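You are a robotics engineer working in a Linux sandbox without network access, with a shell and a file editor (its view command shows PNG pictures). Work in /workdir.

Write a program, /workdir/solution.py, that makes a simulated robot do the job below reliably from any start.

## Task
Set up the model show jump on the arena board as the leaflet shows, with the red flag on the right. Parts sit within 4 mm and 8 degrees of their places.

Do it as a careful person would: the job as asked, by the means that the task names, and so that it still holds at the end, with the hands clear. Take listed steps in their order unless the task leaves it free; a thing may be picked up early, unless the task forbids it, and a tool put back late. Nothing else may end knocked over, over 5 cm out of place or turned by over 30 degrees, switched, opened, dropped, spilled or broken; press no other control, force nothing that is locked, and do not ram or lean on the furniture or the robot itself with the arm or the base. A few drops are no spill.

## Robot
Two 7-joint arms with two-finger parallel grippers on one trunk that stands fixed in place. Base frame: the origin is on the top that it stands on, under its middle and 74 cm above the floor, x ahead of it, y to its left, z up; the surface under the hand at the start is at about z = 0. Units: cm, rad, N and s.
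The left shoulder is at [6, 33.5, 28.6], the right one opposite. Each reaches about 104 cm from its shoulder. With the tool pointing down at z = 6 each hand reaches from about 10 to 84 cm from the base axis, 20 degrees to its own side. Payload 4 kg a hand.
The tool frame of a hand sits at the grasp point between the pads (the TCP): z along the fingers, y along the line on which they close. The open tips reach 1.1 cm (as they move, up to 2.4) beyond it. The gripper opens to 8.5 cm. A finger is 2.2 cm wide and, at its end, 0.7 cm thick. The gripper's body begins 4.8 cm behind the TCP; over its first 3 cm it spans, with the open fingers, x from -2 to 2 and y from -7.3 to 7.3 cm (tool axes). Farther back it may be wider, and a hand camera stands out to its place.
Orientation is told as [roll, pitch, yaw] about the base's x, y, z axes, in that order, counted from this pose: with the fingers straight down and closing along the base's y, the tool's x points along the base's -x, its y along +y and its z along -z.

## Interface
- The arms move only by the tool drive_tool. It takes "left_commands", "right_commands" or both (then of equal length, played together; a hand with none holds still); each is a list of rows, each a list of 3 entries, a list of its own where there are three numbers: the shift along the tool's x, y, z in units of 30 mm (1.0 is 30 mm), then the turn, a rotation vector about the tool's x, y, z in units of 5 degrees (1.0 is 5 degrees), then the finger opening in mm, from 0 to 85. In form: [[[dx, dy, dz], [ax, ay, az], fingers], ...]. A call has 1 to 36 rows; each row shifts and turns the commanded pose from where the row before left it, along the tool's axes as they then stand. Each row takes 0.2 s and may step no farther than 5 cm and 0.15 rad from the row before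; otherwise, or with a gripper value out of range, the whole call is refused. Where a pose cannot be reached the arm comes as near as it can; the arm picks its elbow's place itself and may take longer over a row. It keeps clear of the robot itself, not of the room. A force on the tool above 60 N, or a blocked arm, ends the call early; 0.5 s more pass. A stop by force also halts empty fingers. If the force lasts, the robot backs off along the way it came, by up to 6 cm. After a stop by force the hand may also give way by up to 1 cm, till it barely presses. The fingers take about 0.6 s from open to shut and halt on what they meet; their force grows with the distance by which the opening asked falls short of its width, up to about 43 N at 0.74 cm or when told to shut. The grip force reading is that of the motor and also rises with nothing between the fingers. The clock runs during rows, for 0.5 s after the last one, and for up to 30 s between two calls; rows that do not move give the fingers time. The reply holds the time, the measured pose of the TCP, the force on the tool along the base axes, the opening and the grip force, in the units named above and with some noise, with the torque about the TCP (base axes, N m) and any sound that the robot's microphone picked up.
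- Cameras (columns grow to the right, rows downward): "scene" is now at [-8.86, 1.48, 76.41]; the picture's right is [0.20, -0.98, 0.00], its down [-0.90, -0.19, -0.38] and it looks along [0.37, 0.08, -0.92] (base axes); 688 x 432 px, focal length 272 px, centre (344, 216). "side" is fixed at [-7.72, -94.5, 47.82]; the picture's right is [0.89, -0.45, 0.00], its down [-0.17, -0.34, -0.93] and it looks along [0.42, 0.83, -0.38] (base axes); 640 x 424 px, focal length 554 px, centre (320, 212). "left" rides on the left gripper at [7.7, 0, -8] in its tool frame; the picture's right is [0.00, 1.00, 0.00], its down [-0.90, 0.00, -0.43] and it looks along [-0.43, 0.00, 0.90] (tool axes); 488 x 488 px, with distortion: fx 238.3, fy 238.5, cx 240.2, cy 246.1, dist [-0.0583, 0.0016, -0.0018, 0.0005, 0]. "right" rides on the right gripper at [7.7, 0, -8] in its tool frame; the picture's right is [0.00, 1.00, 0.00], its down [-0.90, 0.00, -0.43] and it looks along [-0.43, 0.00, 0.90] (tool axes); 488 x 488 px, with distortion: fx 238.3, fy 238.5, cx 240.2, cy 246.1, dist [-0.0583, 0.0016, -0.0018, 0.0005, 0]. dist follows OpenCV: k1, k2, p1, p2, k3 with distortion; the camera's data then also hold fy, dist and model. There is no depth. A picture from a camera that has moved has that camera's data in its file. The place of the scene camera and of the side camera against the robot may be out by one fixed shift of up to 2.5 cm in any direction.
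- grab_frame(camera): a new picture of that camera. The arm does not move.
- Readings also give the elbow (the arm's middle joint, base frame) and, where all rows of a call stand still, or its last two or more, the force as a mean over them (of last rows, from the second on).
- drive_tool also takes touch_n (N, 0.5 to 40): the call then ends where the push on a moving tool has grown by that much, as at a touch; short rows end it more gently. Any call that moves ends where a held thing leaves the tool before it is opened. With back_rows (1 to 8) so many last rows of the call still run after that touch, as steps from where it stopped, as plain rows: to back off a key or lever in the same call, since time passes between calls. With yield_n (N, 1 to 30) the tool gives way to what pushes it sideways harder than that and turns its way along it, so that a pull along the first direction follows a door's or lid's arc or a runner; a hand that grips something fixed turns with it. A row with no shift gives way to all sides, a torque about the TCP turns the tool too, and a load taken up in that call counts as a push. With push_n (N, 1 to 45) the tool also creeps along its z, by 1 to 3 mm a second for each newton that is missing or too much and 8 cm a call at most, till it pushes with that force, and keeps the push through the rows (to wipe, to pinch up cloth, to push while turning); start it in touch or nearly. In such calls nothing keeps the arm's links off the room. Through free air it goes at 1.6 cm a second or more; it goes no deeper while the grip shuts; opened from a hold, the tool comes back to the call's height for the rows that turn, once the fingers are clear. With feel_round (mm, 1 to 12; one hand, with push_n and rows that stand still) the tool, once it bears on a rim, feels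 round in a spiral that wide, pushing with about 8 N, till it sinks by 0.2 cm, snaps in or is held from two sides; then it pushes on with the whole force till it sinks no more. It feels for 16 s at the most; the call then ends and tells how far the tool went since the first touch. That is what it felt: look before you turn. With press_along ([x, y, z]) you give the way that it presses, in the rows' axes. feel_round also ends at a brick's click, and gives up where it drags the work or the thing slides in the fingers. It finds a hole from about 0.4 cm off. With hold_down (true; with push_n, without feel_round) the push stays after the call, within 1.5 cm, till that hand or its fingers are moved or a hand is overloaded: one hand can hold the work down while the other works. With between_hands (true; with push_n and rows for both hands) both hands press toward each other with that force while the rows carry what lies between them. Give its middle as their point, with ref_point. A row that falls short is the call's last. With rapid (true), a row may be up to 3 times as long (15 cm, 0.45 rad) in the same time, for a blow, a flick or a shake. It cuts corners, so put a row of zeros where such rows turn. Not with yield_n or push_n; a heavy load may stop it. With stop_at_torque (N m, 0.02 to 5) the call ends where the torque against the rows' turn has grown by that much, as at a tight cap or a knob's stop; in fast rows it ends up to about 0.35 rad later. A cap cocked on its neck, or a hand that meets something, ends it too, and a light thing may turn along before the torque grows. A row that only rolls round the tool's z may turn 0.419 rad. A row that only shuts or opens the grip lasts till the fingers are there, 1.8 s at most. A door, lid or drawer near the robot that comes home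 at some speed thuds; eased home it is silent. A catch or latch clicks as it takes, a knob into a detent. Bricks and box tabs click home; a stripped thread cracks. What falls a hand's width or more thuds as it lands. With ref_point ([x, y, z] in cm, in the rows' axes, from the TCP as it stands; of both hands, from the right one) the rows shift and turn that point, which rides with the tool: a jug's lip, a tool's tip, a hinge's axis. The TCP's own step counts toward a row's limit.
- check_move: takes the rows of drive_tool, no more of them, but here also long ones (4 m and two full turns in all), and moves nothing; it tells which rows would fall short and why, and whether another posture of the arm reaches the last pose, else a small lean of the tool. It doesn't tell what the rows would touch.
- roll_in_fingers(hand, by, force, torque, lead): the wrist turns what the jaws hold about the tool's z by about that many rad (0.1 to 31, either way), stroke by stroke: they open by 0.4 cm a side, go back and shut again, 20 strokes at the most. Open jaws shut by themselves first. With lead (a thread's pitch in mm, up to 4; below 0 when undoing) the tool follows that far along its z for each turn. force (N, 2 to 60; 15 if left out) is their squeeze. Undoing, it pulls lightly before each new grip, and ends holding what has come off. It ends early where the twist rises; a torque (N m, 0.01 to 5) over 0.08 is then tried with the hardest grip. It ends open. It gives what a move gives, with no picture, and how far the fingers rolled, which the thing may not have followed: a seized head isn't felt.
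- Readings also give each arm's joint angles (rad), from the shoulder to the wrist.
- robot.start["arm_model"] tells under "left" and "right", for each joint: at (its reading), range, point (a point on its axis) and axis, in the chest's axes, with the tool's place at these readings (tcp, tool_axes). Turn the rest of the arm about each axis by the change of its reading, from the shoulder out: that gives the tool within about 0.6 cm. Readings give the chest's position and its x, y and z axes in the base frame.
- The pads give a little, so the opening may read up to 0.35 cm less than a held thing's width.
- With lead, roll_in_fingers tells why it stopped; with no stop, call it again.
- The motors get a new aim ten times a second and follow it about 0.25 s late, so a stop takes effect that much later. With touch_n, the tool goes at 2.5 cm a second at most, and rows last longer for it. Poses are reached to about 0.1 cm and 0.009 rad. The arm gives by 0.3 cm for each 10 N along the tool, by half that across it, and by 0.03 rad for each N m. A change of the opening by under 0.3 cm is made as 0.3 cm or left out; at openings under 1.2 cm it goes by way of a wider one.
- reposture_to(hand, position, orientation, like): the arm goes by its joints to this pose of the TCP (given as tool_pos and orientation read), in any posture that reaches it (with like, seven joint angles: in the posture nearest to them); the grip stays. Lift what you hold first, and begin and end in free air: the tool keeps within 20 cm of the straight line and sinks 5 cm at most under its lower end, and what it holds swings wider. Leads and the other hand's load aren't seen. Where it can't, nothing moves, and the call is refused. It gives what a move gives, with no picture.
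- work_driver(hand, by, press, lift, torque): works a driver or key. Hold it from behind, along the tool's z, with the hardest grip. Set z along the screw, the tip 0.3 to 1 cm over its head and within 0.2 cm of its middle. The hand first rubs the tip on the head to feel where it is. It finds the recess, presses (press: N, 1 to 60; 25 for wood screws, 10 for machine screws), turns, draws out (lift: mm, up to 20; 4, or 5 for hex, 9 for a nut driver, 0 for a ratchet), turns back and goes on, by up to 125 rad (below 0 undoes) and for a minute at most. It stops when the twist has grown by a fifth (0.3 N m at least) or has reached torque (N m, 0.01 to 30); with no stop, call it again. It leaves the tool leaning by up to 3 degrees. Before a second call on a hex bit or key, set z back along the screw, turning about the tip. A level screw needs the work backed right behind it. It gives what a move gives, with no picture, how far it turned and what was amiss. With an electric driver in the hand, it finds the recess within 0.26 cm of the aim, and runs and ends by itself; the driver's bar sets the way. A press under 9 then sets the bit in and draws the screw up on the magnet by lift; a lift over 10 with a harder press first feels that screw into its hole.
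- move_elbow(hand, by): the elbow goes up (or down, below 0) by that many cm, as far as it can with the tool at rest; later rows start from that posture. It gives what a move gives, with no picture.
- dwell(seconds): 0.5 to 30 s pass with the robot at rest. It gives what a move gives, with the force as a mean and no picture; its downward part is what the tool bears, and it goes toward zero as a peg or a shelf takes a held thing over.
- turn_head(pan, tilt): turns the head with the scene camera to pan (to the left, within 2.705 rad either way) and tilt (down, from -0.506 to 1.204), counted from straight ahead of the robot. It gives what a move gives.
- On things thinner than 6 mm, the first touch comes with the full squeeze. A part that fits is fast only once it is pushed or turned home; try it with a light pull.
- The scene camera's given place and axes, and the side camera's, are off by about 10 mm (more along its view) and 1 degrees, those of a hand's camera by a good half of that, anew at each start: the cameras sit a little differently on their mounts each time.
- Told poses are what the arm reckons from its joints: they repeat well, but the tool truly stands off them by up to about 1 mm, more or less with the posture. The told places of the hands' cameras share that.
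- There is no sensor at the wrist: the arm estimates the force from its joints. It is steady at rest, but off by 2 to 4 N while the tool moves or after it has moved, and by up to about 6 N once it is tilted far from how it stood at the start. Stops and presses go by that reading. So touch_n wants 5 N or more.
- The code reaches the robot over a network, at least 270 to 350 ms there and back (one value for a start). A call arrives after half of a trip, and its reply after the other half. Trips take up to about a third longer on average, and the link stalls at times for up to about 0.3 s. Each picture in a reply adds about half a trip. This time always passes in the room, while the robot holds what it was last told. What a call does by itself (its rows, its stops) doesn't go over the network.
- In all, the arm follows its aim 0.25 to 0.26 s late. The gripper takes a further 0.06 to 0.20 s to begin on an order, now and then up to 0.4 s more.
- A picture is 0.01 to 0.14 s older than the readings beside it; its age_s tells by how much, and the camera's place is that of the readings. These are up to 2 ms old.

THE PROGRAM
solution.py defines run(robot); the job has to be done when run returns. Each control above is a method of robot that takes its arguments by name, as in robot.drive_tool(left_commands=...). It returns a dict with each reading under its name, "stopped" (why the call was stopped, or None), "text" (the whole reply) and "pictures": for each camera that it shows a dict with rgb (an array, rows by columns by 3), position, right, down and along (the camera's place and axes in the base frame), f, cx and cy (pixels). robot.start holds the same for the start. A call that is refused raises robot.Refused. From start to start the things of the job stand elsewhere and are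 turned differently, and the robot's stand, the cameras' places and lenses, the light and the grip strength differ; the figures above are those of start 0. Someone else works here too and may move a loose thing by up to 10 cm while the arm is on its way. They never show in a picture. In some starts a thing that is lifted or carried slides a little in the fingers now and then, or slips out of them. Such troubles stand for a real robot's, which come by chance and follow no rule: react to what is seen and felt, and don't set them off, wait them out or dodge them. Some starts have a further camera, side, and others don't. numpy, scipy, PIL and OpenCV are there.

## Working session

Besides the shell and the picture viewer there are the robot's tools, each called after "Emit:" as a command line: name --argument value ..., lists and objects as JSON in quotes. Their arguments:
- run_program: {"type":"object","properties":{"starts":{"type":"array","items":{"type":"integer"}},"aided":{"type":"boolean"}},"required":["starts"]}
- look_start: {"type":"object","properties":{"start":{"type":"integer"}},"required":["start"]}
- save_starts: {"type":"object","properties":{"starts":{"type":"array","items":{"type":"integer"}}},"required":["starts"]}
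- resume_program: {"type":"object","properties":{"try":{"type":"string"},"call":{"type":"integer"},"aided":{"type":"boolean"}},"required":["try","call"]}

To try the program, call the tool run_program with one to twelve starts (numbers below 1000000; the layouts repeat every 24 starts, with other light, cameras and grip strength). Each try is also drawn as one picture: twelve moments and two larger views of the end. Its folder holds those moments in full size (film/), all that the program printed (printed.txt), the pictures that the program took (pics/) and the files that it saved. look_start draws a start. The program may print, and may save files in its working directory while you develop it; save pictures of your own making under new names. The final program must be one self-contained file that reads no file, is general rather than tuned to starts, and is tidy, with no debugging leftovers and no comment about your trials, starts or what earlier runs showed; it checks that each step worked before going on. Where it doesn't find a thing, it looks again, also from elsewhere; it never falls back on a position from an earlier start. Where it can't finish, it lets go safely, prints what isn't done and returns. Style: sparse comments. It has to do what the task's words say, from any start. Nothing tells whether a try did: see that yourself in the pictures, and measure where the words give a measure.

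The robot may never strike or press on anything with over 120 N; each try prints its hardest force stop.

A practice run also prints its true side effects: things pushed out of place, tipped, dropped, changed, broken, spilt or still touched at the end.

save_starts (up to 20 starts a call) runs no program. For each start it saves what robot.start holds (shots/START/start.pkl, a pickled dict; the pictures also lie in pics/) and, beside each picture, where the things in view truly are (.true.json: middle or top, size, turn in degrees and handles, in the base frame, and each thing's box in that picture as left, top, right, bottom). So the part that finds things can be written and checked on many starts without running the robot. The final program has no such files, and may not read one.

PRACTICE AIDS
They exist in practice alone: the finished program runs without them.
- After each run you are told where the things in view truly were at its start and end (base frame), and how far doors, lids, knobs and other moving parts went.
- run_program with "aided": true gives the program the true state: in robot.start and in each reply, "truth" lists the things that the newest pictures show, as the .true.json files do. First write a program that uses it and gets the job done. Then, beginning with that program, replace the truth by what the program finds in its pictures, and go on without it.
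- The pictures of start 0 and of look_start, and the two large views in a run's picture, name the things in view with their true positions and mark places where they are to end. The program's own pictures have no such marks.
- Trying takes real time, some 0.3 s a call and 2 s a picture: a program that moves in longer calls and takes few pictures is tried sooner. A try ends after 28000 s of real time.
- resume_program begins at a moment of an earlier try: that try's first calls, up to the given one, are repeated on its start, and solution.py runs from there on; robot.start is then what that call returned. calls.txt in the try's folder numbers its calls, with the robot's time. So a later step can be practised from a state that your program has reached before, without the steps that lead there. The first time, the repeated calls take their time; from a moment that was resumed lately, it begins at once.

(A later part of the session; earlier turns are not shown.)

```bash
cd /workdir && cat src/80_world.py src/55_tumble.py
```

```text
# ---------------------------------------------------------------- what is known of the bench

def slot(name, kind, at, entry, hover=None):
    """A part's place on the board. It begins to go in at entry above that, and is in free air at hover."""
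    return SimpleNamespace(name=name, kind=kind, at=at, entry=entry, hover=hover or entry + 3, filled=False, T=None, cost=0.0)


def leaflet_steps():
    """The slots in the leaflet's order. The board's x is to the right as seen from the planters' side."""
    sides = {1: 'right', -1: 'left'}
    recess = BOARD_TOP - RECESS_FLOOR
    steps = [[slot('the wall', WALL, flat(0, 0, RECESS_FLOOR), recess)],
             [slot(f'the {sides[s]} planter', PLANTER, flat(s * PLANTER_X, PLANTER_Y, RECESS_FLOOR), recess) for s in sides]]
    steps += [[slot(f'the {sides[s]} {size} standard', STANDARD[size], flat(s * SOCKET_X, y, SOCKET_FLOOR),
                    BOARD_TOP - SOCKET_FLOOR) for s in sides] for size, y in SOCKET_Y.items()]
    steps += [[slot(f'the cup on the {sides[s]} {size} standard', CUP,
                    flat(s * SOCKET_X, y, SOCKET_FLOOR + SHOULDER[size], np.pi * (s > 0)), POST_TOP[size] - SHOULDER[size])
               for size, y in SOCKET_Y.items() for s in sides]]
    steps += [[slot(f'the {POLE[size].name}', POLE[size], flat(0, y, SOCKET_FLOOR + SHOULDER[size] + POLE_ON_CUP),
                    1.3, POST_TOP[size] - SHOULDER[size] + 1.5)] for size, y in SOCKET_Y.items()]
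    top = SOCKET_FLOOR + POST_TOP['tall']
    return steps + [[slot(f'the {FLAG[s].name}', FLAG[s], flat(s * SOCKET_X, SOCKET_Y['tall'], top - FLAG_DEPTH, np.pi * (s < 0)),
                          FLAG_DEPTH)] for s in sides]


class Thing:
    """A loose part, as last seen.

    A doubtful one wasn't recognised there lately, but still counts as an obstacle. A rough one may lie anyhow.
    """

    def __init__(self, kind, T, error, view=None, lead=1.0, rough=False):
        self.kind, self.T, self.error, self.view, self.lead, self.rough = kind, T, error, view, lead, rough
        self.doubt, self.likeness = False, kind.shape

    @property
    def solid(self):
        return self.kind.solid.at(self.T)

    @property
    def middle(self):
        return place(self.T, self.kind.middle)

    def stand(self):
        """The piece of the rack or of the poles' cradle that it rests in."""
        ground = flat(*self.T[:2, 3], 0, heading(self.T))
        if self.kind in STANDARD.values() and self.T[2, 2] > 0.95 and abs(self.T[2, 3] - RACK_FLOOR) < 0.3:
            return [box(6.6, 6.6, (0, 1.7)).at(ground)]
        if self.kind in POLE.values() and abs(self.T[2, 3] - 0.6 - CRADLE_FLOOR) < 0.3:
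            return [join([box(17, 6.6, (0, 0.5))] + [box((x, x + 1.6), 5.2, (0, 2.2)) for x in (-8.5, 6.9)]).at(ground)]
        return []


def sighting_error(view, point):
    sight = point - view.eye
    return view.slop + 1.2 * (sight @ sight) / max(-sight[2], 0.4 * np.linalg.norm(sight)) / view.f[0]


def refind(view, thing, blocks, slack, fallen):
    """A part's pose and lead if it shows within about slack of where it was."""
    kind, T = thing.kind, thing.T
    steps = np.array([0, 1, -1, 2, -2]) * max(slack, 0.5)
    moves = np.array(list(itertools.product(steps, steps, steps / max(kind.radius, 2.5))))
    tried, merits = climb(view, kind, turned(T[None], thing.middle[None], moves)[0], 3, (0.7, 0.35, 0.2, 0.1))
    poses = [T] + list(tried[merits >= merits.max() - 0.2 * abs(merits.max())])
    T, edges, lead = best_fit(view, kind, poses, blocks, 0.5, fallen, thing)
    return (T, lead) if edges > 0.45 and looks_right(view, kind, T, 0.25, edges) else (None, 0)


class World:
    def __init__(self):
        self.board = self.house = self.leaflet = None
        self.steps = leaflet_steps()
        self.slots = [s for step in self.steps for s in step]
        self.loose, self.stands, self.fallen, self.lost = [], [], set(), {}
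        self.unseen = bench_grid(5)

    def placed(self):
        return [s.kind.solid.at(self.board @ s.at) for s in self.slots if s.filled]

    def things(self, but=None):
        stands = self.stands + [stand for t in self.loose for stand in t.stand()]
        return join([BOARD.solid.at(self.board)] + self.placed() + stands + [t.solid for t in self.loose if t is not but])

    def fixtures(self, margin):
        solids = [TRUNK.grown(0.7)]
        if self.house is not None:
            solids.append(box(400, (-5 - margin, 40), (0, 200)).at(self.house))
        if self.leaflet is not None:
            solids.append(LEAFLET.solid.at(self.leaflet).grown(margin))
        return join(solids)

    def on_bench(self, p):
        near = (np.linalg.norm(p, axis=-1) < 90) & (np.linalg.norm(p, axis=-1) > 4) & (p[..., 0] > -30)
        if self.house is None or self.leaflet is None:
            return near
        along = place(inv(self.house), p) - (inv(self.house) @ self.leaflet)[0, 3] * X
        x, y, _ = np.moveaxis(place(inv(self.leaflet), p), -1, 0)
        return near & (along[..., 1] < -3) & (np.abs(along[..., 0]) < 78) & ((np.abs(x) > 21) | (y < 0))

    def levels(self, p):
        beyond = (np.abs(place(inv(self.board), p)[:2]) - BOARD.solid.h[0, :2]).max()
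        return [0.0] * bool(beyond > -2) + [BOARD_TOP] * bool(beyond < 1)

    def lacking(self):
        return [kind for kind in KIT if sum(t.kind is kind and not t.doubt for t in self.loose) < self.wanted(kind)]

    def wanted(self, kind):
        return sum(s.kind is kind and not s.filled for s in self.slots)

    def prepare(self, view, known=None):
        """Judges a picture's colours, and which pixels the robot and the known solids leave clear."""
        view.colours = colour_maps(view, None if self.board is None else BOARD.solid.at(self.board))
        covers = [view.robot] + [solid.grown(0.3) for solid in known or []]
        if known is not None and self.leaflet is not None:
            covers.append(LEAFLET.solid.first().at(self.leaflet).grown(0.7))
        view.clear = ~silhouette(view, join(covers))

    def see_room(self, view):
        """Finds the house wall and the leaflet before it; once both are known, only refines them."""
        self.prepare(view)
        house = find_house(view, None if self.leaflet is None else self.house)
        leaflet = None if house is None else find_leaflet(view, house, view.robot, self.leaflet)
        if leaflet is not None:
            self.house, self.leaflet = house, leaflet

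    def landmarks(self, focus):
        """The board with what stands on it; its edges thin out away from a point."""
        parts = [(BOARD, np.eye(4))] + [(s.kind, s.at) for s in self.slots if s.filled]
        solid = join([kind.solid.at(at) for kind, at in parts])
        points, tangents, shares = [], [], []
        for kind, at in parts:
            points.append(place(at, kind.shape.points))
            tangents.append(kind.shape.tangents @ at[:3, :3].T)
            others = [k.solid.at(T).grown(0.2) for k, T in parts[1:] if T is not at]
            free = ~join(others).holds(points[-1]) if others else np.ones(len(points[-1]))
            inner = (np.abs(points[-1][:, :2]) < BOARD.solid.h[0, :2] - 0.1).all(1)
            shares.append(free * np.where(inner & (kind is BOARD), 1.5, 0.4))
        points, tangents, shares = (np.concatenate(a) for a in (points, tangents, shares))
        keep = thinned(shares * (0.3 + 1 / (1 + ((points - focus) ** 2).sum(1) / 30)))
        return SimpleNamespace(shape=Edges(solid, points[keep], tangents[keep]), middle=BOARD.middle, radius=BOARD.radius)

    def see_board(self, view, focus, anew=False):
        """The board's pose as a picture shows it, most truly near a point of it; None if it isn't about where it was."""
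        marks, blocks = self.landmarks(focus), join([view.robot] + [t.solid for t in self.loose])
        shifts = 0.15 * np.array(list(itertools.product(range(-8, 9), range(-8, 9), [0])))
        moved = sweep(view, marks.shape, self.board, blocks, self.board @ pose(focus), shifts, Z, 0.05)
        near, far = (settle(view, marks, T, blocks, 0.3) for T in (self.board, moved))
        T, score = far if far[1] > near[1] + 0.05 else near
        if anew and score <= 0.5:
            self.prepare(view)
            T = find_board(view, blocks, 0.1, self.board)
            T, score = (None, 0) if T is None else settle(view, marks, T, blocks, 0.3)
        if score > 0.5:
            self.board = flat(*T[:2, 3], 0, heading(T))
            return T

    def observe(self, view):
        """Follows the known parts in a picture and spots the lacking ones."""
        self.prepare(view, self.placed())
        if view.slop < 0.5:
            seen = (colour_at(view, self.unseen, None) & colour_at(view, self.unseen + 3 * Z, None)
                    & view.inside(view.project(self.unseen), 30) & (np.linalg.norm(self.unseen - view.eye, axis=1) < 48))
            self.unseen = self.unseen[~seen]
        for thing in sorted(self.loose, key=lambda t: np.linalg.norm(t.middle - view.eye)):
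            self.track(view, thing)
        blocks = join([view.robot] + self.placed() + [t.solid for t in self.loose if not t.doubt])
        for kind, T, lead in spot_parts(view, self.lacking(), self.levels, self.on_bench, blocks, self.fallen):
            self.add(Thing(kind, T, sighting_error(view, T[:3, 3]), view, lead, kind in self.fallen))

    def track(self, view, thing):
        kind, error = thing.kind, sighting_error(view, thing.middle)
        (whole,), (clear,), _ = agreement(view, kind, thing.T)
        if clear > max(0.3 * whole, 30) and error < max(1.3 * thing.error, 0.35):
            blocks = join([view.robot] + self.placed() + [t.solid for t in self.loose if t is not thing and not t.doubt])
            T, lead = refind(view, thing, blocks, thing.error + error, kind in self.fallen)
            if T is not None:
                if error < 1.3 * thing.error or unlike(kind, T, thing.T, 2 * error + 0.3):
                    thing.T, thing.error, thing.view = T, error * (whole / clear) ** 0.5, view
                thing.doubt, thing.lead = False, lead
            elif clear > 0.6 * whole:
                self.mistrust(thing)
                place_ = silhouette(view, thing.solid) & view.clear
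                if place_.any() and view.colours[place_, COLOURS.index('wood')].mean() > 0.85:
                    self.remove(thing)
        if not thing.doubt:
            view.clear &= ~silhouette(view, thing.solid.grown(0.25 + (thing.view is not view) * error))

    def mistrust(self, thing):
        if not thing.doubt:
            thing.doubt = True
            self.lose(thing.kind, thing.middle)

    def lose(self, kind, point, radius=16):
        """The bench round a point has to be looked at again."""
        self.lost[kind] = point * [1, 1, 0]
        grid = bench_grid(5)
        self.unseen = np.unique(np.vstack([self.unseen, grid[np.linalg.norm(grid - self.lost[kind], axis=1) < radius]]), axis=0)

    def add(self, new):
        """Takes in a newly spotted part, in place of doubtful ones that it accounts for."""
        for old in [t for t in self.loose if t.doubt and t.kind is new.kind and t.solid.gap(new.solid, 0) < 0]:
            self.remove(old)
        self.loose.append(new)

    def remove(self, thing):
        self.loose.remove(thing)
        self.stands += thing.stand() if thing.error < 0.5 else []

    def see_slot(self, view, board, place_):
        """Whether a picture shows a part in its slot; None if it doesn't show enough."""
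        kind, T = place_.kind, board @ place_.at
        others = join([view.robot] + [s.kind.solid.at(board @ s.at) for s in self.slots if s.filled and s is not place_])
        blocks = others + BOARD.solid.at(board)
        if len(shown_edges(view, kind.shape, inv(view.T) @ T, blocks.at(inv(view.T)))[0]) < 25:
            return None
        found, score = settle(view, kind, T, blocks, 0.3, 0.01)
        if kind is PLANTER:
            poses = [found] + [settle(view, kind, F, blocks, 0.3, 0.01)[0] for F in rivals(kind, found, True)]
            costs = misfits(view, kind, poses, ~silhouette(view, others.grown(0.1)))
            score *= costs[0] < costs.min() + 0.3
        return bool(score > 0.45 and apart(found, T) < 0.35 and angle(found, T) < rad(7))


def pads_of(arm):
    return pose((tip_reach(arm.width) - 1.0) * Z)


def gripper(arm):
    return (finger_solid(arm.width) + PALM).grown(0.15).at(arm.tool)


def fit_hold(view, arm, hold, shapes, blocks):
    """The held part's pose in the tool's frame near a guess, and the first shape's fit; it stays between the pads."""
    def held(x):
        return pads_of(arm) @ nudge(x) @ inv(pads_of(arm)) @ hold

    fit = fit_edges([(view, shape, blocks) for shape in shapes], lambda x: [inv(view.T) @ arm.tool @ held(x)] * len(shapes),
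                    [0.08, 0.12, 0.08, 0.005, 0.012, 0.005], [4, 3, 2, 1.5, 1.5])
    return held(fit.x), fit.score[0]


def likeness(view, kind, T, blocks):
    """The edges that a picture shows on a part, in its own frame, with no direction outweighing the others."""
    solid, eye = kind.shape.solid.grown(0.07), place(inv(T), view.eye)
    J = view.contrast()
    v, u = np.nonzero(silhouette(view, solid.at(T)) & (J[..., 0] + J[..., 2] > 0.65))
    xx, xy, yy = J[v, u].T
    turn = np.arctan2(2 * xy, xx - yy) / 2
    uv, normal = np.column_stack([u, v]), np.column_stack([np.cos(turn), np.sin(turn)])
    off, strength = edges_across(view, uv, normal, 1.5)
    keep = (np.abs(off) < 0.55) & (strength > 8) & view.inside(uv, 6)
    if not keep.any():
        return kind.shape
    uv, along = (uv + off[:, None] * normal)[keep], normal[keep, ::-1] * [1, -1]
    ways = view.rays(uv) @ T[:3, :3]
    hit, points, _ = solid.cast(eye, ways)
    hit[hit] = ~blocks.grown(0.08).hides(view.eye, place(T, points[hit]))
    bins = np.rint(turn[keep][hit] / rad(45)).astype(int) % 4
    hit[hit] = thinned(60 / np.bincount(bins, minlength=4)[bins])
    return Edges(kind.shape.solid, points[hit], unit(view.rays(uv + along) @ T[:3, :3] - ways)[hit])


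def see_load(view, arm, things):
    """The held part's pose in the tool's frame, and how well its likeness fits; it may have slid or turned."""
    shapes, blocks = [arm.load.likeness, arm.load.kind.shape], gripper(arm) + things
    still = fit_hold(view, arm, arm.hold, shapes, blocks)
    start = shifted(arm.hold, (still[0] - arm.hold)[1, 3] * Y)
    slides = 0.12 * np.array(list(itertools.product(range(-10, 11), [0], range(-6, 17))))
    T = sweep(view, shapes[0], arm.tool @ start, blocks, arm.tool @ pads_of(arm), slides, Y, 0.35)
    slid = fit_hold(view, arm, inv(arm.tool) @ T, shapes, blocks)
    return slid if slid[1] > still[1] + 0.05 else still


# ---------------------------------------------------------------- things that have fallen and may lie anyhow

def jolted(kind, T, moves):
    """A pose after each move: a shift, and a turn about the thing's middle."""
    R, middle = Rotation.from_rotvec(moves[:, 3:]).as_matrix(), place(T, kind.middle)
    poses = np.tile(np.eye(4), (len(moves), 1, 1))
    poses[:, :3, :3], poses[:, :3, 3] = R @ T[:3, :3], R @ (T[:3, 3] - middle) + middle + moves[:, :3]
    return poses


def propped(kind, T, eye):
    """Poses that lie along the same line as T when seen from the eye."""
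    sight = unit(eye - place(T, kind.middle))
    normal = unit(np.cross(sight, T[:3, kind.long]))
    moves = [np.append(near * sight, turn * normal) for near in np.arange(-1.2, 9, 1.2) for turn in rad(np.arange(0, 360, 12))]
    return jolted(kind, T, np.array(moves))


def joint_merit(views, kind, poses):
    sunk = -(poses[:, 2, :3] @ kind.corners.T + poses[:, 2, 3:]).min(1)
    merits = sum(merit(view, kind, poses) for view in views)
    return merits - np.abs(merits) * np.maximum(sunk - 0.5, 0)


def tumble(views, kind, T):
    """Moves a pose every way until its colours fit all the views best."""
    rng = np.random.default_rng(0)
    for spread in (1.2, 1.2, 0.8, 0.8, 0.6, 0.5, 0.4, 0.3, 0.2, 0.15):
        moves = rng.normal(0, spread, (60, 6)) * (rng.random((60, 6)) < 0.6) / np.repeat([1, max(kind.radius, 3)], 3)
        poses = np.append(jolted(kind, T, moves), [T], 0)
        T = poses[joint_merit(views, kind, poses).argmax()]
    return T


def settle_jointly(views, kind, T, blocks):
    sigma = [0.5] * 3 + [0.5 / max(kind.radius, 4)] * 3
    for reaches in ([5, 4, 3, 2.5], [2.5, 2, 1.5, 1.5]):
        fit = fit_edges([(view, kind.shape, view.robot + blocks) for view in views],
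                        lambda x: [inv(view.T) @ jolted(kind, T, x[None])[0] for view in views], sigma, reaches)
        T = jolted(kind, T, fit.x[None])[0]
    return T, np.array(fit.score)


def triangulate(views, kind, guess, eye, blocks):
    """A thing's pose from several views and a guess as seen from the eye, its edges' fit in each, and its lead."""
    def costs():
        poses = [T for T, _ in fits]
        sunk = [max(-0.25 - lowest(kind.solid.at(T)), 0) for T in poses]
        return sum(misfits(view, kind, poses, view.clear) for view in views) + sunk

    poses = np.concatenate([propped(kind, T, eye) for T in [guess] + rivals(kind, guess, True)])
    starts = best_unlike(kind, poses, joint_merit(views, kind, poses), 6, 2.0)
    poses = np.array([tumble(views, kind, T) for T in starts])
    poses = best_unlike(kind, poses, joint_merit(views, kind, poses), 4, 0.6)
    fits = [settle_jointly(views, kind, T, blocks) for T in poses]
    best = fits[costs().argmin()][0]
    rolls = [best @ flat(0, 0, 0, rad(turn)) for turn in (30, -30)] if kind in STANDARD.values() else []
    fits += [settle_jointly(views, kind, T, blocks) for T in rolls or rivals(kind, best, True)]
    cost = costs()
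    T, edges = fits[cost.argmin()]
    return T, edges, lead_of(kind, [T for T, _ in fits], cost)
```

```bash
cd /workdir && cat src/60_motion.py; cat snaplib.py sm.py src/dev_drop.py src/dev_hook.py
```

```text
# ---------------------------------------------------------------- moving an arm

SWINGS = np.array([0, 0.4, -0.4, 0.8, -0.8])
OVER_LOW_PARTS, OVER_ALL_PARTS = 8.0, 19.0


def line(A, B, step):
    count = int(max(1, np.ceil(apart(A, B) / step), np.ceil(angle(A, B) / 0.12)))
    return [between(A, B, (i + 1) / count) for i in range(count)]


def swept(solid, poses):
    return join([solid.at(T) for T in poses])


class Space:
    """What an arm keeps clear of: the things on the bench, fixtures with their margins, and on its way a floor."""

    def __init__(self, kin, things, fixtures, floor):
        self.kin, self.things, self.fixtures, self.floor = kin, things, fixtures, floor
        self.column = fixtures + kin.base.grown(0.8)

    def arm_gap(self, q):
        """The least room that the links have at rows of joint angles, beyond what they should."""
        ends, t = self.kin.bones(q), np.linspace(0, 1, 10)[:, None]
        points = ends[:, :-1, None] * (1 - t) + ends[:, 1:, None] * t
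        radii = np.broadcast_to(LINK_RADII[:, None], points.shape[:-1]).ravel()
        tools = self.kin.chain(q)[0]
        upper_arm = (points[:, 0] - tools[:, None, :3, 3]) @ tools[:, :3, :3]
        points = points.reshape(-1, 3)
        return min((self.fixtures.distance(points) - radii).min(), (self.things.distance(points) - radii).min() - 2,
                   (points[:, 2] - radii).min() - 3, HAND_BODY.distance(upper_arm.reshape(-1, 3)).min() - LINK_RADII[0] - 1)

    def arm_fits(self, q, room, slack=0.0):
        return self.kin.room(q).min() >= room and self.arm_gap(q) >= slack

    def postures(self, poses):
        """Joint angles that reach all the poses, for each swing of the elbow that does; the best first."""
        q, room = self.kin.solve(np.tile(poses, (len(SWINGS), 1, 1)), np.repeat(SWINGS, len(poses)))
        q, room = q.reshape(len(SWINGS), -1, 7), room.reshape(len(SWINGS), -1).min(1)
        costs = 0.5 * np.abs(SWINGS) + 4 * np.maximum(0.4 - room, 0)
        for i in np.argsort(costs):
            if room[i] > 0.12 and np.ptp(q[i], axis=0).max() < 1.6 and self.arm_fits(q[i], 0.12):
                yield q[i], costs[i]

    def joint_line(self, stops, step):
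        rows = []
        for a, b in zip(stops, stops[1:]):
            tools = self.kin.chain(np.linspace(a, b, 9))[0]
            count = max(max(apart(A, B) / step, angle(A, B) / 0.125) for A, B in zip(tools, tools[1:]))
            rows.append(np.linspace(a, b, 2 + int(max(8 * count, np.abs(b - a).max() / 0.14)))[1:])
        return np.vstack(rows)

    def route(self, q, start, q_goal, goal, solid, step):
        """A way up, across and down: the poses of each leg, and the joint angles across.

        An arm that is too stretched to rise above the floor climbs on its way.
        """
        rng = np.random.default_rng(0)
        slack = min(0, solid.at(start).gap(self.column, 0), self.arm_gap(q[None])) - 0.1

        def rise(q, T, height, margin):
            lift = height - lowest(solid.at(T))
            if lift < 0.3:
                return [], q, T
            poses = line(T, shifted(T, lift * Z), step)
            rows, hands = self.kin.follow(q, poses), swept(solid, poses)
            if hands.gap(self.column, 0) >= slack and hands.gap(self.things, 1) >= margin and self.arm_fits(rows, 0.03, slack):
                return poses, rows[-1], poses[-1]

        levels = [(rise(q, start, h, -np.inf), rise(q_goal, goal, h, 0.5)) for h in np.arange(self.floor + 1, 36, 3)]
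        ups, downs = ([end for end in ends if end] for ends in zip(*levels))
        ups = ups or [next(filter(None, (rise(q, start, h, -np.inf) for h in np.arange(self.floor, -9, -1.5))))]
        levels = [level for level in levels if all(level)]
        for attempt in range(400 if downs else 0):
            if attempt < len(levels):
                (up, a, _), (down, b, _) = levels[attempt]
                stops = [a, b]
            else:
                (up, a, _), (down, b, _) = ups[rng.integers(len(ups))], downs[rng.integers(len(downs))]
                spread = np.array([1, 0.7, 0.7, 1, 1, 1, 2]) * (0.15 + attempt / 600)
                shares = np.sort(rng.uniform(0.1, 0.9, 1 + attempt % 2))
                stops = [a] + [a + t * (b - a) + rng.normal(0, spread) for t in shares] + [b]
            rows = self.joint_line(stops, step)
            across = self.kin.chain(rows)[0]
            if across[:, 2, 2].max() > max(-0.7, start[2, 2], goal[2, 2]) + 0.1:
                continue
            hands = swept(solid, across)
            lows = hands.corners()[..., 2].reshape(len(across), -1).min(1)
            slope = lowest(solid.at((up or [start])[-1])) + 0.3 * np.linalg.norm((across - across[0])[:, :3, 3], axis=1)
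            if ((lows > np.minimum(self.floor, slope)).all() and hands.gap(self.things, 2) >= 2
                    and hands.gap(self.column, 0) >= slack and self.arm_fits(rows, 0.03, slack)):
                across[-1] = down[-1] if down else goal
                return up, list(across), (down[-2::-1] + [goal]) if down else [], rows
        return None


class Arm:
    """One arm: what it was last told, what it reads and what it holds."""

    def __init__(self, robot, name):
        start = robot.start
        self.robot, self.name = robot, name
        self.kin = Kinematics(start['arm_model'][name], pose(start['chest position'], np.array(start['chest axes']).T))
        self.read(start)
        self.aim, self.opening, self.mount = self.tool, min(self.width, 8.5), np.eye(4)
        self.load = self.hold = self.rest = None
        self.bumps = 0

    def read(self, reply):
        R = Rotation.from_euler('xyz', reply[self.name + '_orientation']).as_matrix() @ DOWN
        self.tool = pose(reply[self.name + '_tool_pos'], R)
        self.q = np.array(reply[self.name + '_joint angles'])
        self.width = reply[self.name + '_grip_width']
        self.force = np.array(reply[self.name + '_contact_force'])

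    def body(self):
        return join([self.kin.base, self.kin.links(self.q), hand_solid(self.width).at(self.tool)])

    def carried(self):
        hand = hand_solid(self.width)
        return hand + self.load.kind.solid.at(self.hold) if self.load else hand

    def call(self, control, may_stop=False, **arguments):
        try:
            reply = getattr(self.robot, control)(**arguments)
        except self.robot.Refused as refusal:
            raise Trouble(f'{control} was refused: {refusal}')
        self.read(reply)
        if reply['stopped']:
            self.aim = pose(self.tool[:3, 3], self.aim[:3, :3])
        astray = apart(self.aim, self.tool) > 0.25 or angle(self.aim, self.tool) > rad(0.8)
        self.aim = between(self.aim, self.tool, 1.0 if astray else 0.3)
        if self.load and self.width < self.opening + 0.25:
            raise Trouble(f'the {self.load.kind.name} slipped out of the fingers')
        if reply['stopped'] and not may_stop:
            self.bumps += 1
            raise (Trouble if self.bumps < 3 else Halt)(f"the {self.name} arm {reply['stopped']}")
        return bool(reply['stopped'])

    def drive(self, poses, **options):
        """Runs rows through the poses; tells whether a touch ended them."""
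        for i in range(0, len(poses), 36):
            batch = poses[i:i + 36]
            steps = [inv(A) @ B for A, B in zip([self.aim] + batch, batch)]
            rows = [[(S[:3, 3] / 3).tolist(), (rotvec(S[:3, :3]) / rad(5)).tolist(), float(10 * self.opening)] for S in steps]
            self.aim = batch[-1]
            if self.call('drive_tool', bool(options), **{self.name + '_commands': rows}, **options):
                return True
            if not options and (apart(self.tool, batch[-1]) > 1 or angle(self.tool, batch[-1]) > rad(4)):
                raise Trouble(f'the {self.name} arm fell short')
        return False

    def move(self, T, step=3.0, **options):
        return self.drive(line(self.aim, T, step), **options)

    def set_fingers(self, opening):
        self.opening = float(np.clip(opening, 0, 8.5))
        self.drive([self.aim] * 3)

    def reposture(self, T, like):
        self.aim = T
        turn = Rotation.from_matrix(T[:3, :3] @ DOWN).as_euler('xyz')
        self.call('reposture_to', hand=self.name, position=T[:3, 3].tolist(), orientation=turn.tolist(), like=like.tolist())

    def travel(self, goal, space, onward=()):
        """Goes to a pose by a clear way, arriving in a posture that can go on to the onward poses."""
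        solid, step = self.carried(), 3.2 if self.load else 4.5
        for q, _ in itertools.islice(space.postures(np.array([goal, *onward])), 2):
            way = space.route(self.q, self.aim, q[0], goal, solid, step)
            if way:
                break
        else:
            raise Trouble(f'no clear way for the {self.name} arm')
        up, across, down, rows = way
        poses = up + up[-1:] + across + (across[-1:] if down else []) + down
        ahead = [T for A, B in zip([goal, *onward], onward) for T in line(A, B, 3)]
        tracked = self.kin.follow(self.q, poses + ahead)
        slack = min(0, space.arm_gap(self.q[None])) - 0.1
        room = min(0.1, self.kin.room(self.q[None])[0] - 0.03)
        if abs(tracked[-1, 2]) < 1.1 and space.arm_fits(tracked, room, slack):
            self.drive(poses)
            return
        self.drive(up)
        for i in list(range(5, len(rows) - 2, 6)) + [len(rows) - 1]:
            self.reposture(across[i], rows[i])
        self.drive(down)
from truthlib import *
KINDS={k.name:k for k in KIT}
def run_dir(r): return sorted(glob.glob('/workdir/runs/%03d_*'%r))[0] if isinstance(r,int) else r
def load_snaps(r):
    out=[]; f=open(run_dir(r)+'/snaps.pkl','rb'); start=pickle.load(f)
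    while True:
        try: out.append(pickle.load(f))
        except Exception: break
    return start,out
class Stub:
    class Refused(Exception): pass
    def __init__(s,start,sn): s.start=start; s.sn=sn
    def grab_frame(s,camera):
        pic=dict(s.sn['pic']); pic['rgb']=cv2.imdecode(pic['rgb'],-1); return {'pictures':{camera:pic}}
def restore(start,sn,mounts=None):
    job=Job(Stub(start,sn)); w=job.world
    w.board,w.house,w.leaflet,w.unseen=sn['board'],sn['house'],sn['leaflet'],sn['unseen']; w.stands=[Solid(*s) for s in sn['stands']]
    w.loose=[Thing(KINDS[k],T,e) for k,T,e,d in sn['loose']]
    for t,l in zip(w.loose,sn['loose']): t.doubt=l[3]
    for s in w.slots: s.filled=s.name in sn['filled']
    w.fallen={KINDS[k] for k in sn['fallen']}; job.scene_mount=(mounts or sn)['scene_mount']; job.margin=sn['margin']
    for a in job.arms:
        d=sn['arms'][a.name]
        for k in ('tool','aim','q','width','opening','mount','hold'): setattr(a,k,d[k])
        if mounts: a.mount=mounts['arms'][a.name]['mount']
        a.load=d['load'] and Thing(KINDS[d['load']],np.eye(4),0)
        if w.house is not None: job.choose_rest(a)
        if sn['busy']==a.name: job.busy=a
    arm=None if sn['cam']=='scene' else job.arms[sn['cam']=='right']
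    return job,arm,job.look(arm)
def truth_of(sn):
    return [(kind_of(t['name']),true_pose(t),t) for t in sn['truth'] or [] if kind_of(t['name']) and 'centre' in t]
def maps_im(v):
    pal=np.array([(0,0,255),(0,200,0),(255,0,0),(255,255,255),(0,0,0),(90,160,190),(60,120,170)],float)
    c=v.colours[...,:7]; im=(c@pal)/np.maximum(c.sum(2,keepdims=True),1)
    im[~v.clear]=im[~v.clear]*0.5+np.array([100,0,100])*0.5
    return im.astype(np.uint8)
def rgb_im(v): return v.rgb[...,::-1].astype(np.uint8).copy()
def fitsize(im,w,h):
    k=min(w/im.shape[1],h/im.shape[0]); r=cv2.resize(im,None,fx=k,fy=k,interpolation=cv2.INTER_AREA if k<1 else cv2.INTER_CUBIC)[:h,:w]
    o=np.zeros((h,w,3),np.uint8); o[:r.shape[0],:r.shape[1]]=r; return o
def draw(im,v,items,col=(255,255,0)):
    for k,T in items:
        for u in shown_edges(v,k.shape,inv(v.T)@T,None)[1]: im[int(round(u[1])),int(round(u[0]))]=col
    return im
import sys,re,glob
# one line per carried part: grip fit, likeness, lowest load score, biggest hold change, standing_off series, slot checks
for a in sys.argv[1:]:
  for d in sorted(glob.glob('/workdir/runs/%s*'%a)):
    print('==',d.split('/')[-1]); cur=''; low=1; big=(0,0); last=''; looks=0
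    def flush():
        global cur,low,big
        if cur: print(cur,'| low %.2f'%low,('MOVED %.2f %.1f'%big if big[0]>0.25 or big[1]>1.5 else ''))
        cur='';low=1;big=(0,0)
    for l in open(d+'/log.txt'):
        t,r=l.rstrip().split(' ',1)
        if r.startswith('choose'):
            m=re.findall(r"'([^']*)'",r); w=re.search(r"'w', ([\d.]+)",r).group(1)
            last='%s %s %s w%s t%s>%s %s'%(t,m[0],m[2][0],w,m[4].split(' t')[-1].split('.')[0],m[5].replace('the ','').replace(' standard','')[:18] if m[5]=='STAGE' else '',m[6][5:])
        elif 'PIC' in r and r.endswith('study'): flush(); cur=last+(' looks%d'%looks if looks>2 else ''); looks=0
        elif r.startswith('observe'): looks+=1
        elif r.startswith('triangulate'): flush(); print('     ',t,r[12:150])
        elif r.startswith('grip fit'): cur+=' g'+r[9:13]
        elif r.startswith('likeness'): cur+='/'+r.split()[1]
        elif r.startswith('see_load'):
            low=min(low,float(re.search(r'score ([\d.]+)',r).group(1))); v=[[abs(float(x)) for x in s.split(',')] for s in re.findall(r'\[([^\]]*)\]',r)]
            big=(max(big[0],*v[0]),max(big[1],*v[1]))
        elif r.startswith('standing_off'): cur+=' [%s %s]'%tuple(r.split()[2:5:2])
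        elif r.startswith('see_slot') and 'True' not in r: cur+=' SLOT'+r[9:].split(')')[0].replace('the ','')
        elif r.startswith('see_board None'): cur+=' NOBOARD'
        elif 'since the first touch' in r: cur+=' FEEL'
        elif 'sound' in r or 'REFUSED' in r or 'passed its limit' in r or 'left the' in r: cur+=' !'+t+r[-120:]
        elif r.startswith(('Trying','Stopping','Not done','sim ','While','The jump')): flush(); print('   ',t,r[:150])
    flush()


# ---- development only: lets parts fall on the way, to practise picking them up again
MAX_CLOCK = 3200
DROP = SimpleNamespace(rng=np.random.default_rng(int(time.time())), done={}, p=0.75, each=1, most=12,
                       kinds=[k.name for k in KIT])
plain_call = Arm.call
def call(self, control, may_stop=False, **kw):
    key = self.name + '_commands'
    name = self.load and self.load.kind.name
    frames = [f.name for f in traceback.extract_stack()]
    if (name in DROP.kinds and key in kw and 'travel' in frames and 'fit_in' in frames and len(kw[key]) > 5 and DROP.done.get(name, 0) < DROP.each + (name == 'cup')
            and sum(DROP.done.values()) < DROP.most and DROP.rng.random() < DROP.p):
        DROP.done[name] = DROP.done.get(name, 0) + 1
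        n = int(DROP.rng.integers(1, max(2, min(28, int(0.6 * len(kw[key]))))))
        rows = kw[key][:n + 2]
        rows = rows[:n] + [[r[0], r[1], min(85, r[2] + 16)] for r in rows[n:]]
        rows += [[[0, 0, 0], [0, 0, 0], rows[-1][2]]] * 2 + [[[0, 0, 0], [0, 0, 0], rows[0][2]]] * 3
        note('DROP', name, 'row', n, 'of', len(kw[key]))
        kw[key] = rows
    return plain_call(self, control, may_stop, **kw)
Arm.call = call


# ---- development only: records every picture with the program's state, and logs the calls
import pickle, sys, time, traceback
np.set_printoptions(precision=3, suppress=True, linewidth=200)
LOG, SNAP = open('log.txt', 'w'), open('snaps.pkl', 'wb')
STATE = SimpleNamespace(job=None, clock=0.0, calls=0, pics=0, reply=None)
MAX_CLOCK = 1700
def note(*a):
    print('%d/%.0fs' % (STATE.calls, STATE.clock), *a, file=LOG, flush=True)
def brief(T):
    return '%s y%.1f t%.1f' % (T[:3, 3].round(2), np.degrees(heading(T)), np.degrees(np.arccos(min(1, abs(T[2, 2])))))
def snapshot(job):
    w = job.world
    return dict(board=w.board, house=w.house, leaflet=w.leaflet, stands=[(s.c, s.R, s.h) for s in w.stands], unseen=w.unseen,
                loose=[(t.kind.name, t.T, t.error, t.doubt) for t in w.loose], leads=[t.lead for t in w.loose], rough=[t.rough for t in w.loose], filled=[s.name for s in w.slots if s.filled],
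                fallen=[k.name for k in w.fallen], scene_mount=job.scene_mount, margin=job.margin, busy=job.busy and job.busy.name,
                arms={a.name: dict(tool=a.tool, aim=a.aim, q=a.q, width=a.width, opening=a.opening, mount=a.mount, hold=a.hold,
                                   load=a.load and a.load.kind.name) for a in job.arms})
class Recorder:
    def __init__(s, robot):
        s.robot, s.start, s.Refused = robot, robot.start, robot.Refused
    def __getattr__(s, name):
        def call(**kw):
            try:
                r = getattr(s.robot, name)(**kw)
            except s.Refused as e:
                note(name, 'REFUSED', e); raise
            if r.get('clock', 0) > MAX_CLOCK: raise SystemExit('dev cap')
            STATE.calls += 1; STATE.clock = r.get('clock', STATE.clock)
            where = [f.name for f in traceback.extract_stack()[-9:-1] if f.name not in ('call', 'drive', 'look', 'wrapped', 'run', 'build', 'plain_run')]
            if name == 'grab_frame':
                pic = dict(r['pictures'][kw['camera']]); pic['rgb'] = cv2.imencode('.png', pic['rgb'])[1]
                pickle.dump(dict(snapshot(STATE.job), where=where, cam=kw['camera'], pic=pic, truth=r.get('truth'), call=STATE.calls), SNAP); SNAP.flush()
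                note('PIC', STATE.pics, kw['camera'], '>'.join(where[-3:])); STATE.pics += 1
            elif name != 'turn_head':
                h = kw.get('hand') or ('left' if 'left_commands' in kw else 'right')
                T = pose(r[h + '_tool_pos'], Rotation.from_euler('xyz', r[h + '_orientation']).as_matrix() @ DOWN)
                a = STATE.job.arms[h == 'right']
                extra = r['text'] if 'feel_round' in kw or (r['stopped'] and 'as much as was asked' not in r['stopped']) or 'short' in r['text'] or 'sound' in r['text'] else ''
                note('   ', name[:5], h[0], '>'.join(where[-2:]), len(kw.get(h + '_commands', [])), brief(T), 'err', (T - a.aim)[:3, 3].round(2), '%.2f' % np.degrees(angle(T, a.aim)),
                     'w', r[h + '_grip_width'], 'F', r[h + '_contact_force'], 'q', np.round(r[h + '_joint angles'], 1), 'TOUCH' if r['stopped'] else '', ' | '.join(l for l in extra.split('\n') if not l.startswith(('left_', 'right_', 'chest', 'head', 'clock')))[:700])
            return r
        return call
def logged(owner, name, tell):
    f = owner[name] if isinstance(owner, dict) else getattr(owner, name)
    def wrapped(*a, **k):
        t = time.process_time(); r = f(*a, **k)
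        note(name, tell(r, *a), '(%.1fs)' % (time.process_time() - t)); return r
    owner.__setitem__(name, wrapped) if isinstance(owner, dict) else setattr(owner, name, wrapped)
logged(Job, 'choose', lambda p, *a: (p.thing.kind.name, brief(p.thing.T), p.arm.name, 'w', p.grasp.width, brief(p.grasp.tool), getattr(p.goal, 'name', 'STAGE'), 'cost %.1f' % p.cost))
logged(World, 'observe', lambda r, w, v: ('lack', [k.name for k in w.lacking()], [(t.kind.name, brief(t.T), float(round(t.error, 2)), 'DOUBT' if t.doubt else float(round(t.lead, 2))) for t in w.loose if t.view is v or t.doubt]))
logged(World, 'see_board', lambda T, *a: None if T is None else brief(T))
logged(World, 'see_slot', lambda r, w, v, b, s: (s.name, r))
logged(Job, 'standing_off', lambda r, *a: 'above %.2f beside %.2f' % r)
logged(Job, 'sight_slot', lambda T, j, p: (brief(T), 'off', (place(p.arm.tool @ p.arm.hold, (0, 0, 0)) - place(T @ p.arm.hold, (0, 0, 0))).round(2).tolist()))
logged(globals(), 'see_load', lambda r, v, arm, *a: ('score %.2f' % r[1], 'moved', (r[0] - arm.hold)[:3, 3].round(2).tolist(), np.degrees(rotvec(r[0][:3, :3] @ arm.hold[:3, :3].T)).round(1).tolist()))
logged(globals(), 'fit_mount', lambda r, *a: (r[0][:3, 3], np.degrees(rotvec(r[0][:3, :3])), brief(r[1])))
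logged(globals(), 'find_board', lambda T, *a: None if T is None else brief(T))
logged(globals(), 'triangulate', lambda r, views, k, *a: (k.name, brief(r[0]), 'up %.2f' % r[0][2, 2], np.round(r[1].astype(float), 2).tolist(), 'lead %.2f' % r[2]))
logged(globals(), 'likeness', lambda r, *a: len(r.points))
plain_fit_hold = fit_hold
def fit_hold(view, arm, hold, shapes, blocks):
    r = plain_fit_hold(view, arm, hold, shapes, blocks)
    if len(shapes) == 1: note('grip fit %.2f' % r[1], 'moved', (r[0] - hold)[:3, 3].round(2), np.degrees(rotvec(r[0][:3, :3] @ hold[:3, :3].T)).round(1))
    return r
plain_init, plain_run, plain_print = Job.__init__, run, print
def init(self, robot):
    STATE.job = self; plain_init(self, robot)
Job.__init__ = init
def print(*a, **k):
    if not k: plain_print('%d/%.0fs' % (STATE.calls, STATE.clock), *a, file=LOG, flush=True)
    plain_print(*a, **k)
def run(robot):
    t = time.time()
    pickle.dump({k: v for k, v in robot.start.items() if k != 'pictures'}, SNAP)
    plain_run(Recorder(robot))
    print('sim %.0f s, real %.0f s, %d pictures' % (STATE.clock, time.time() - t, STATE.pics))
```

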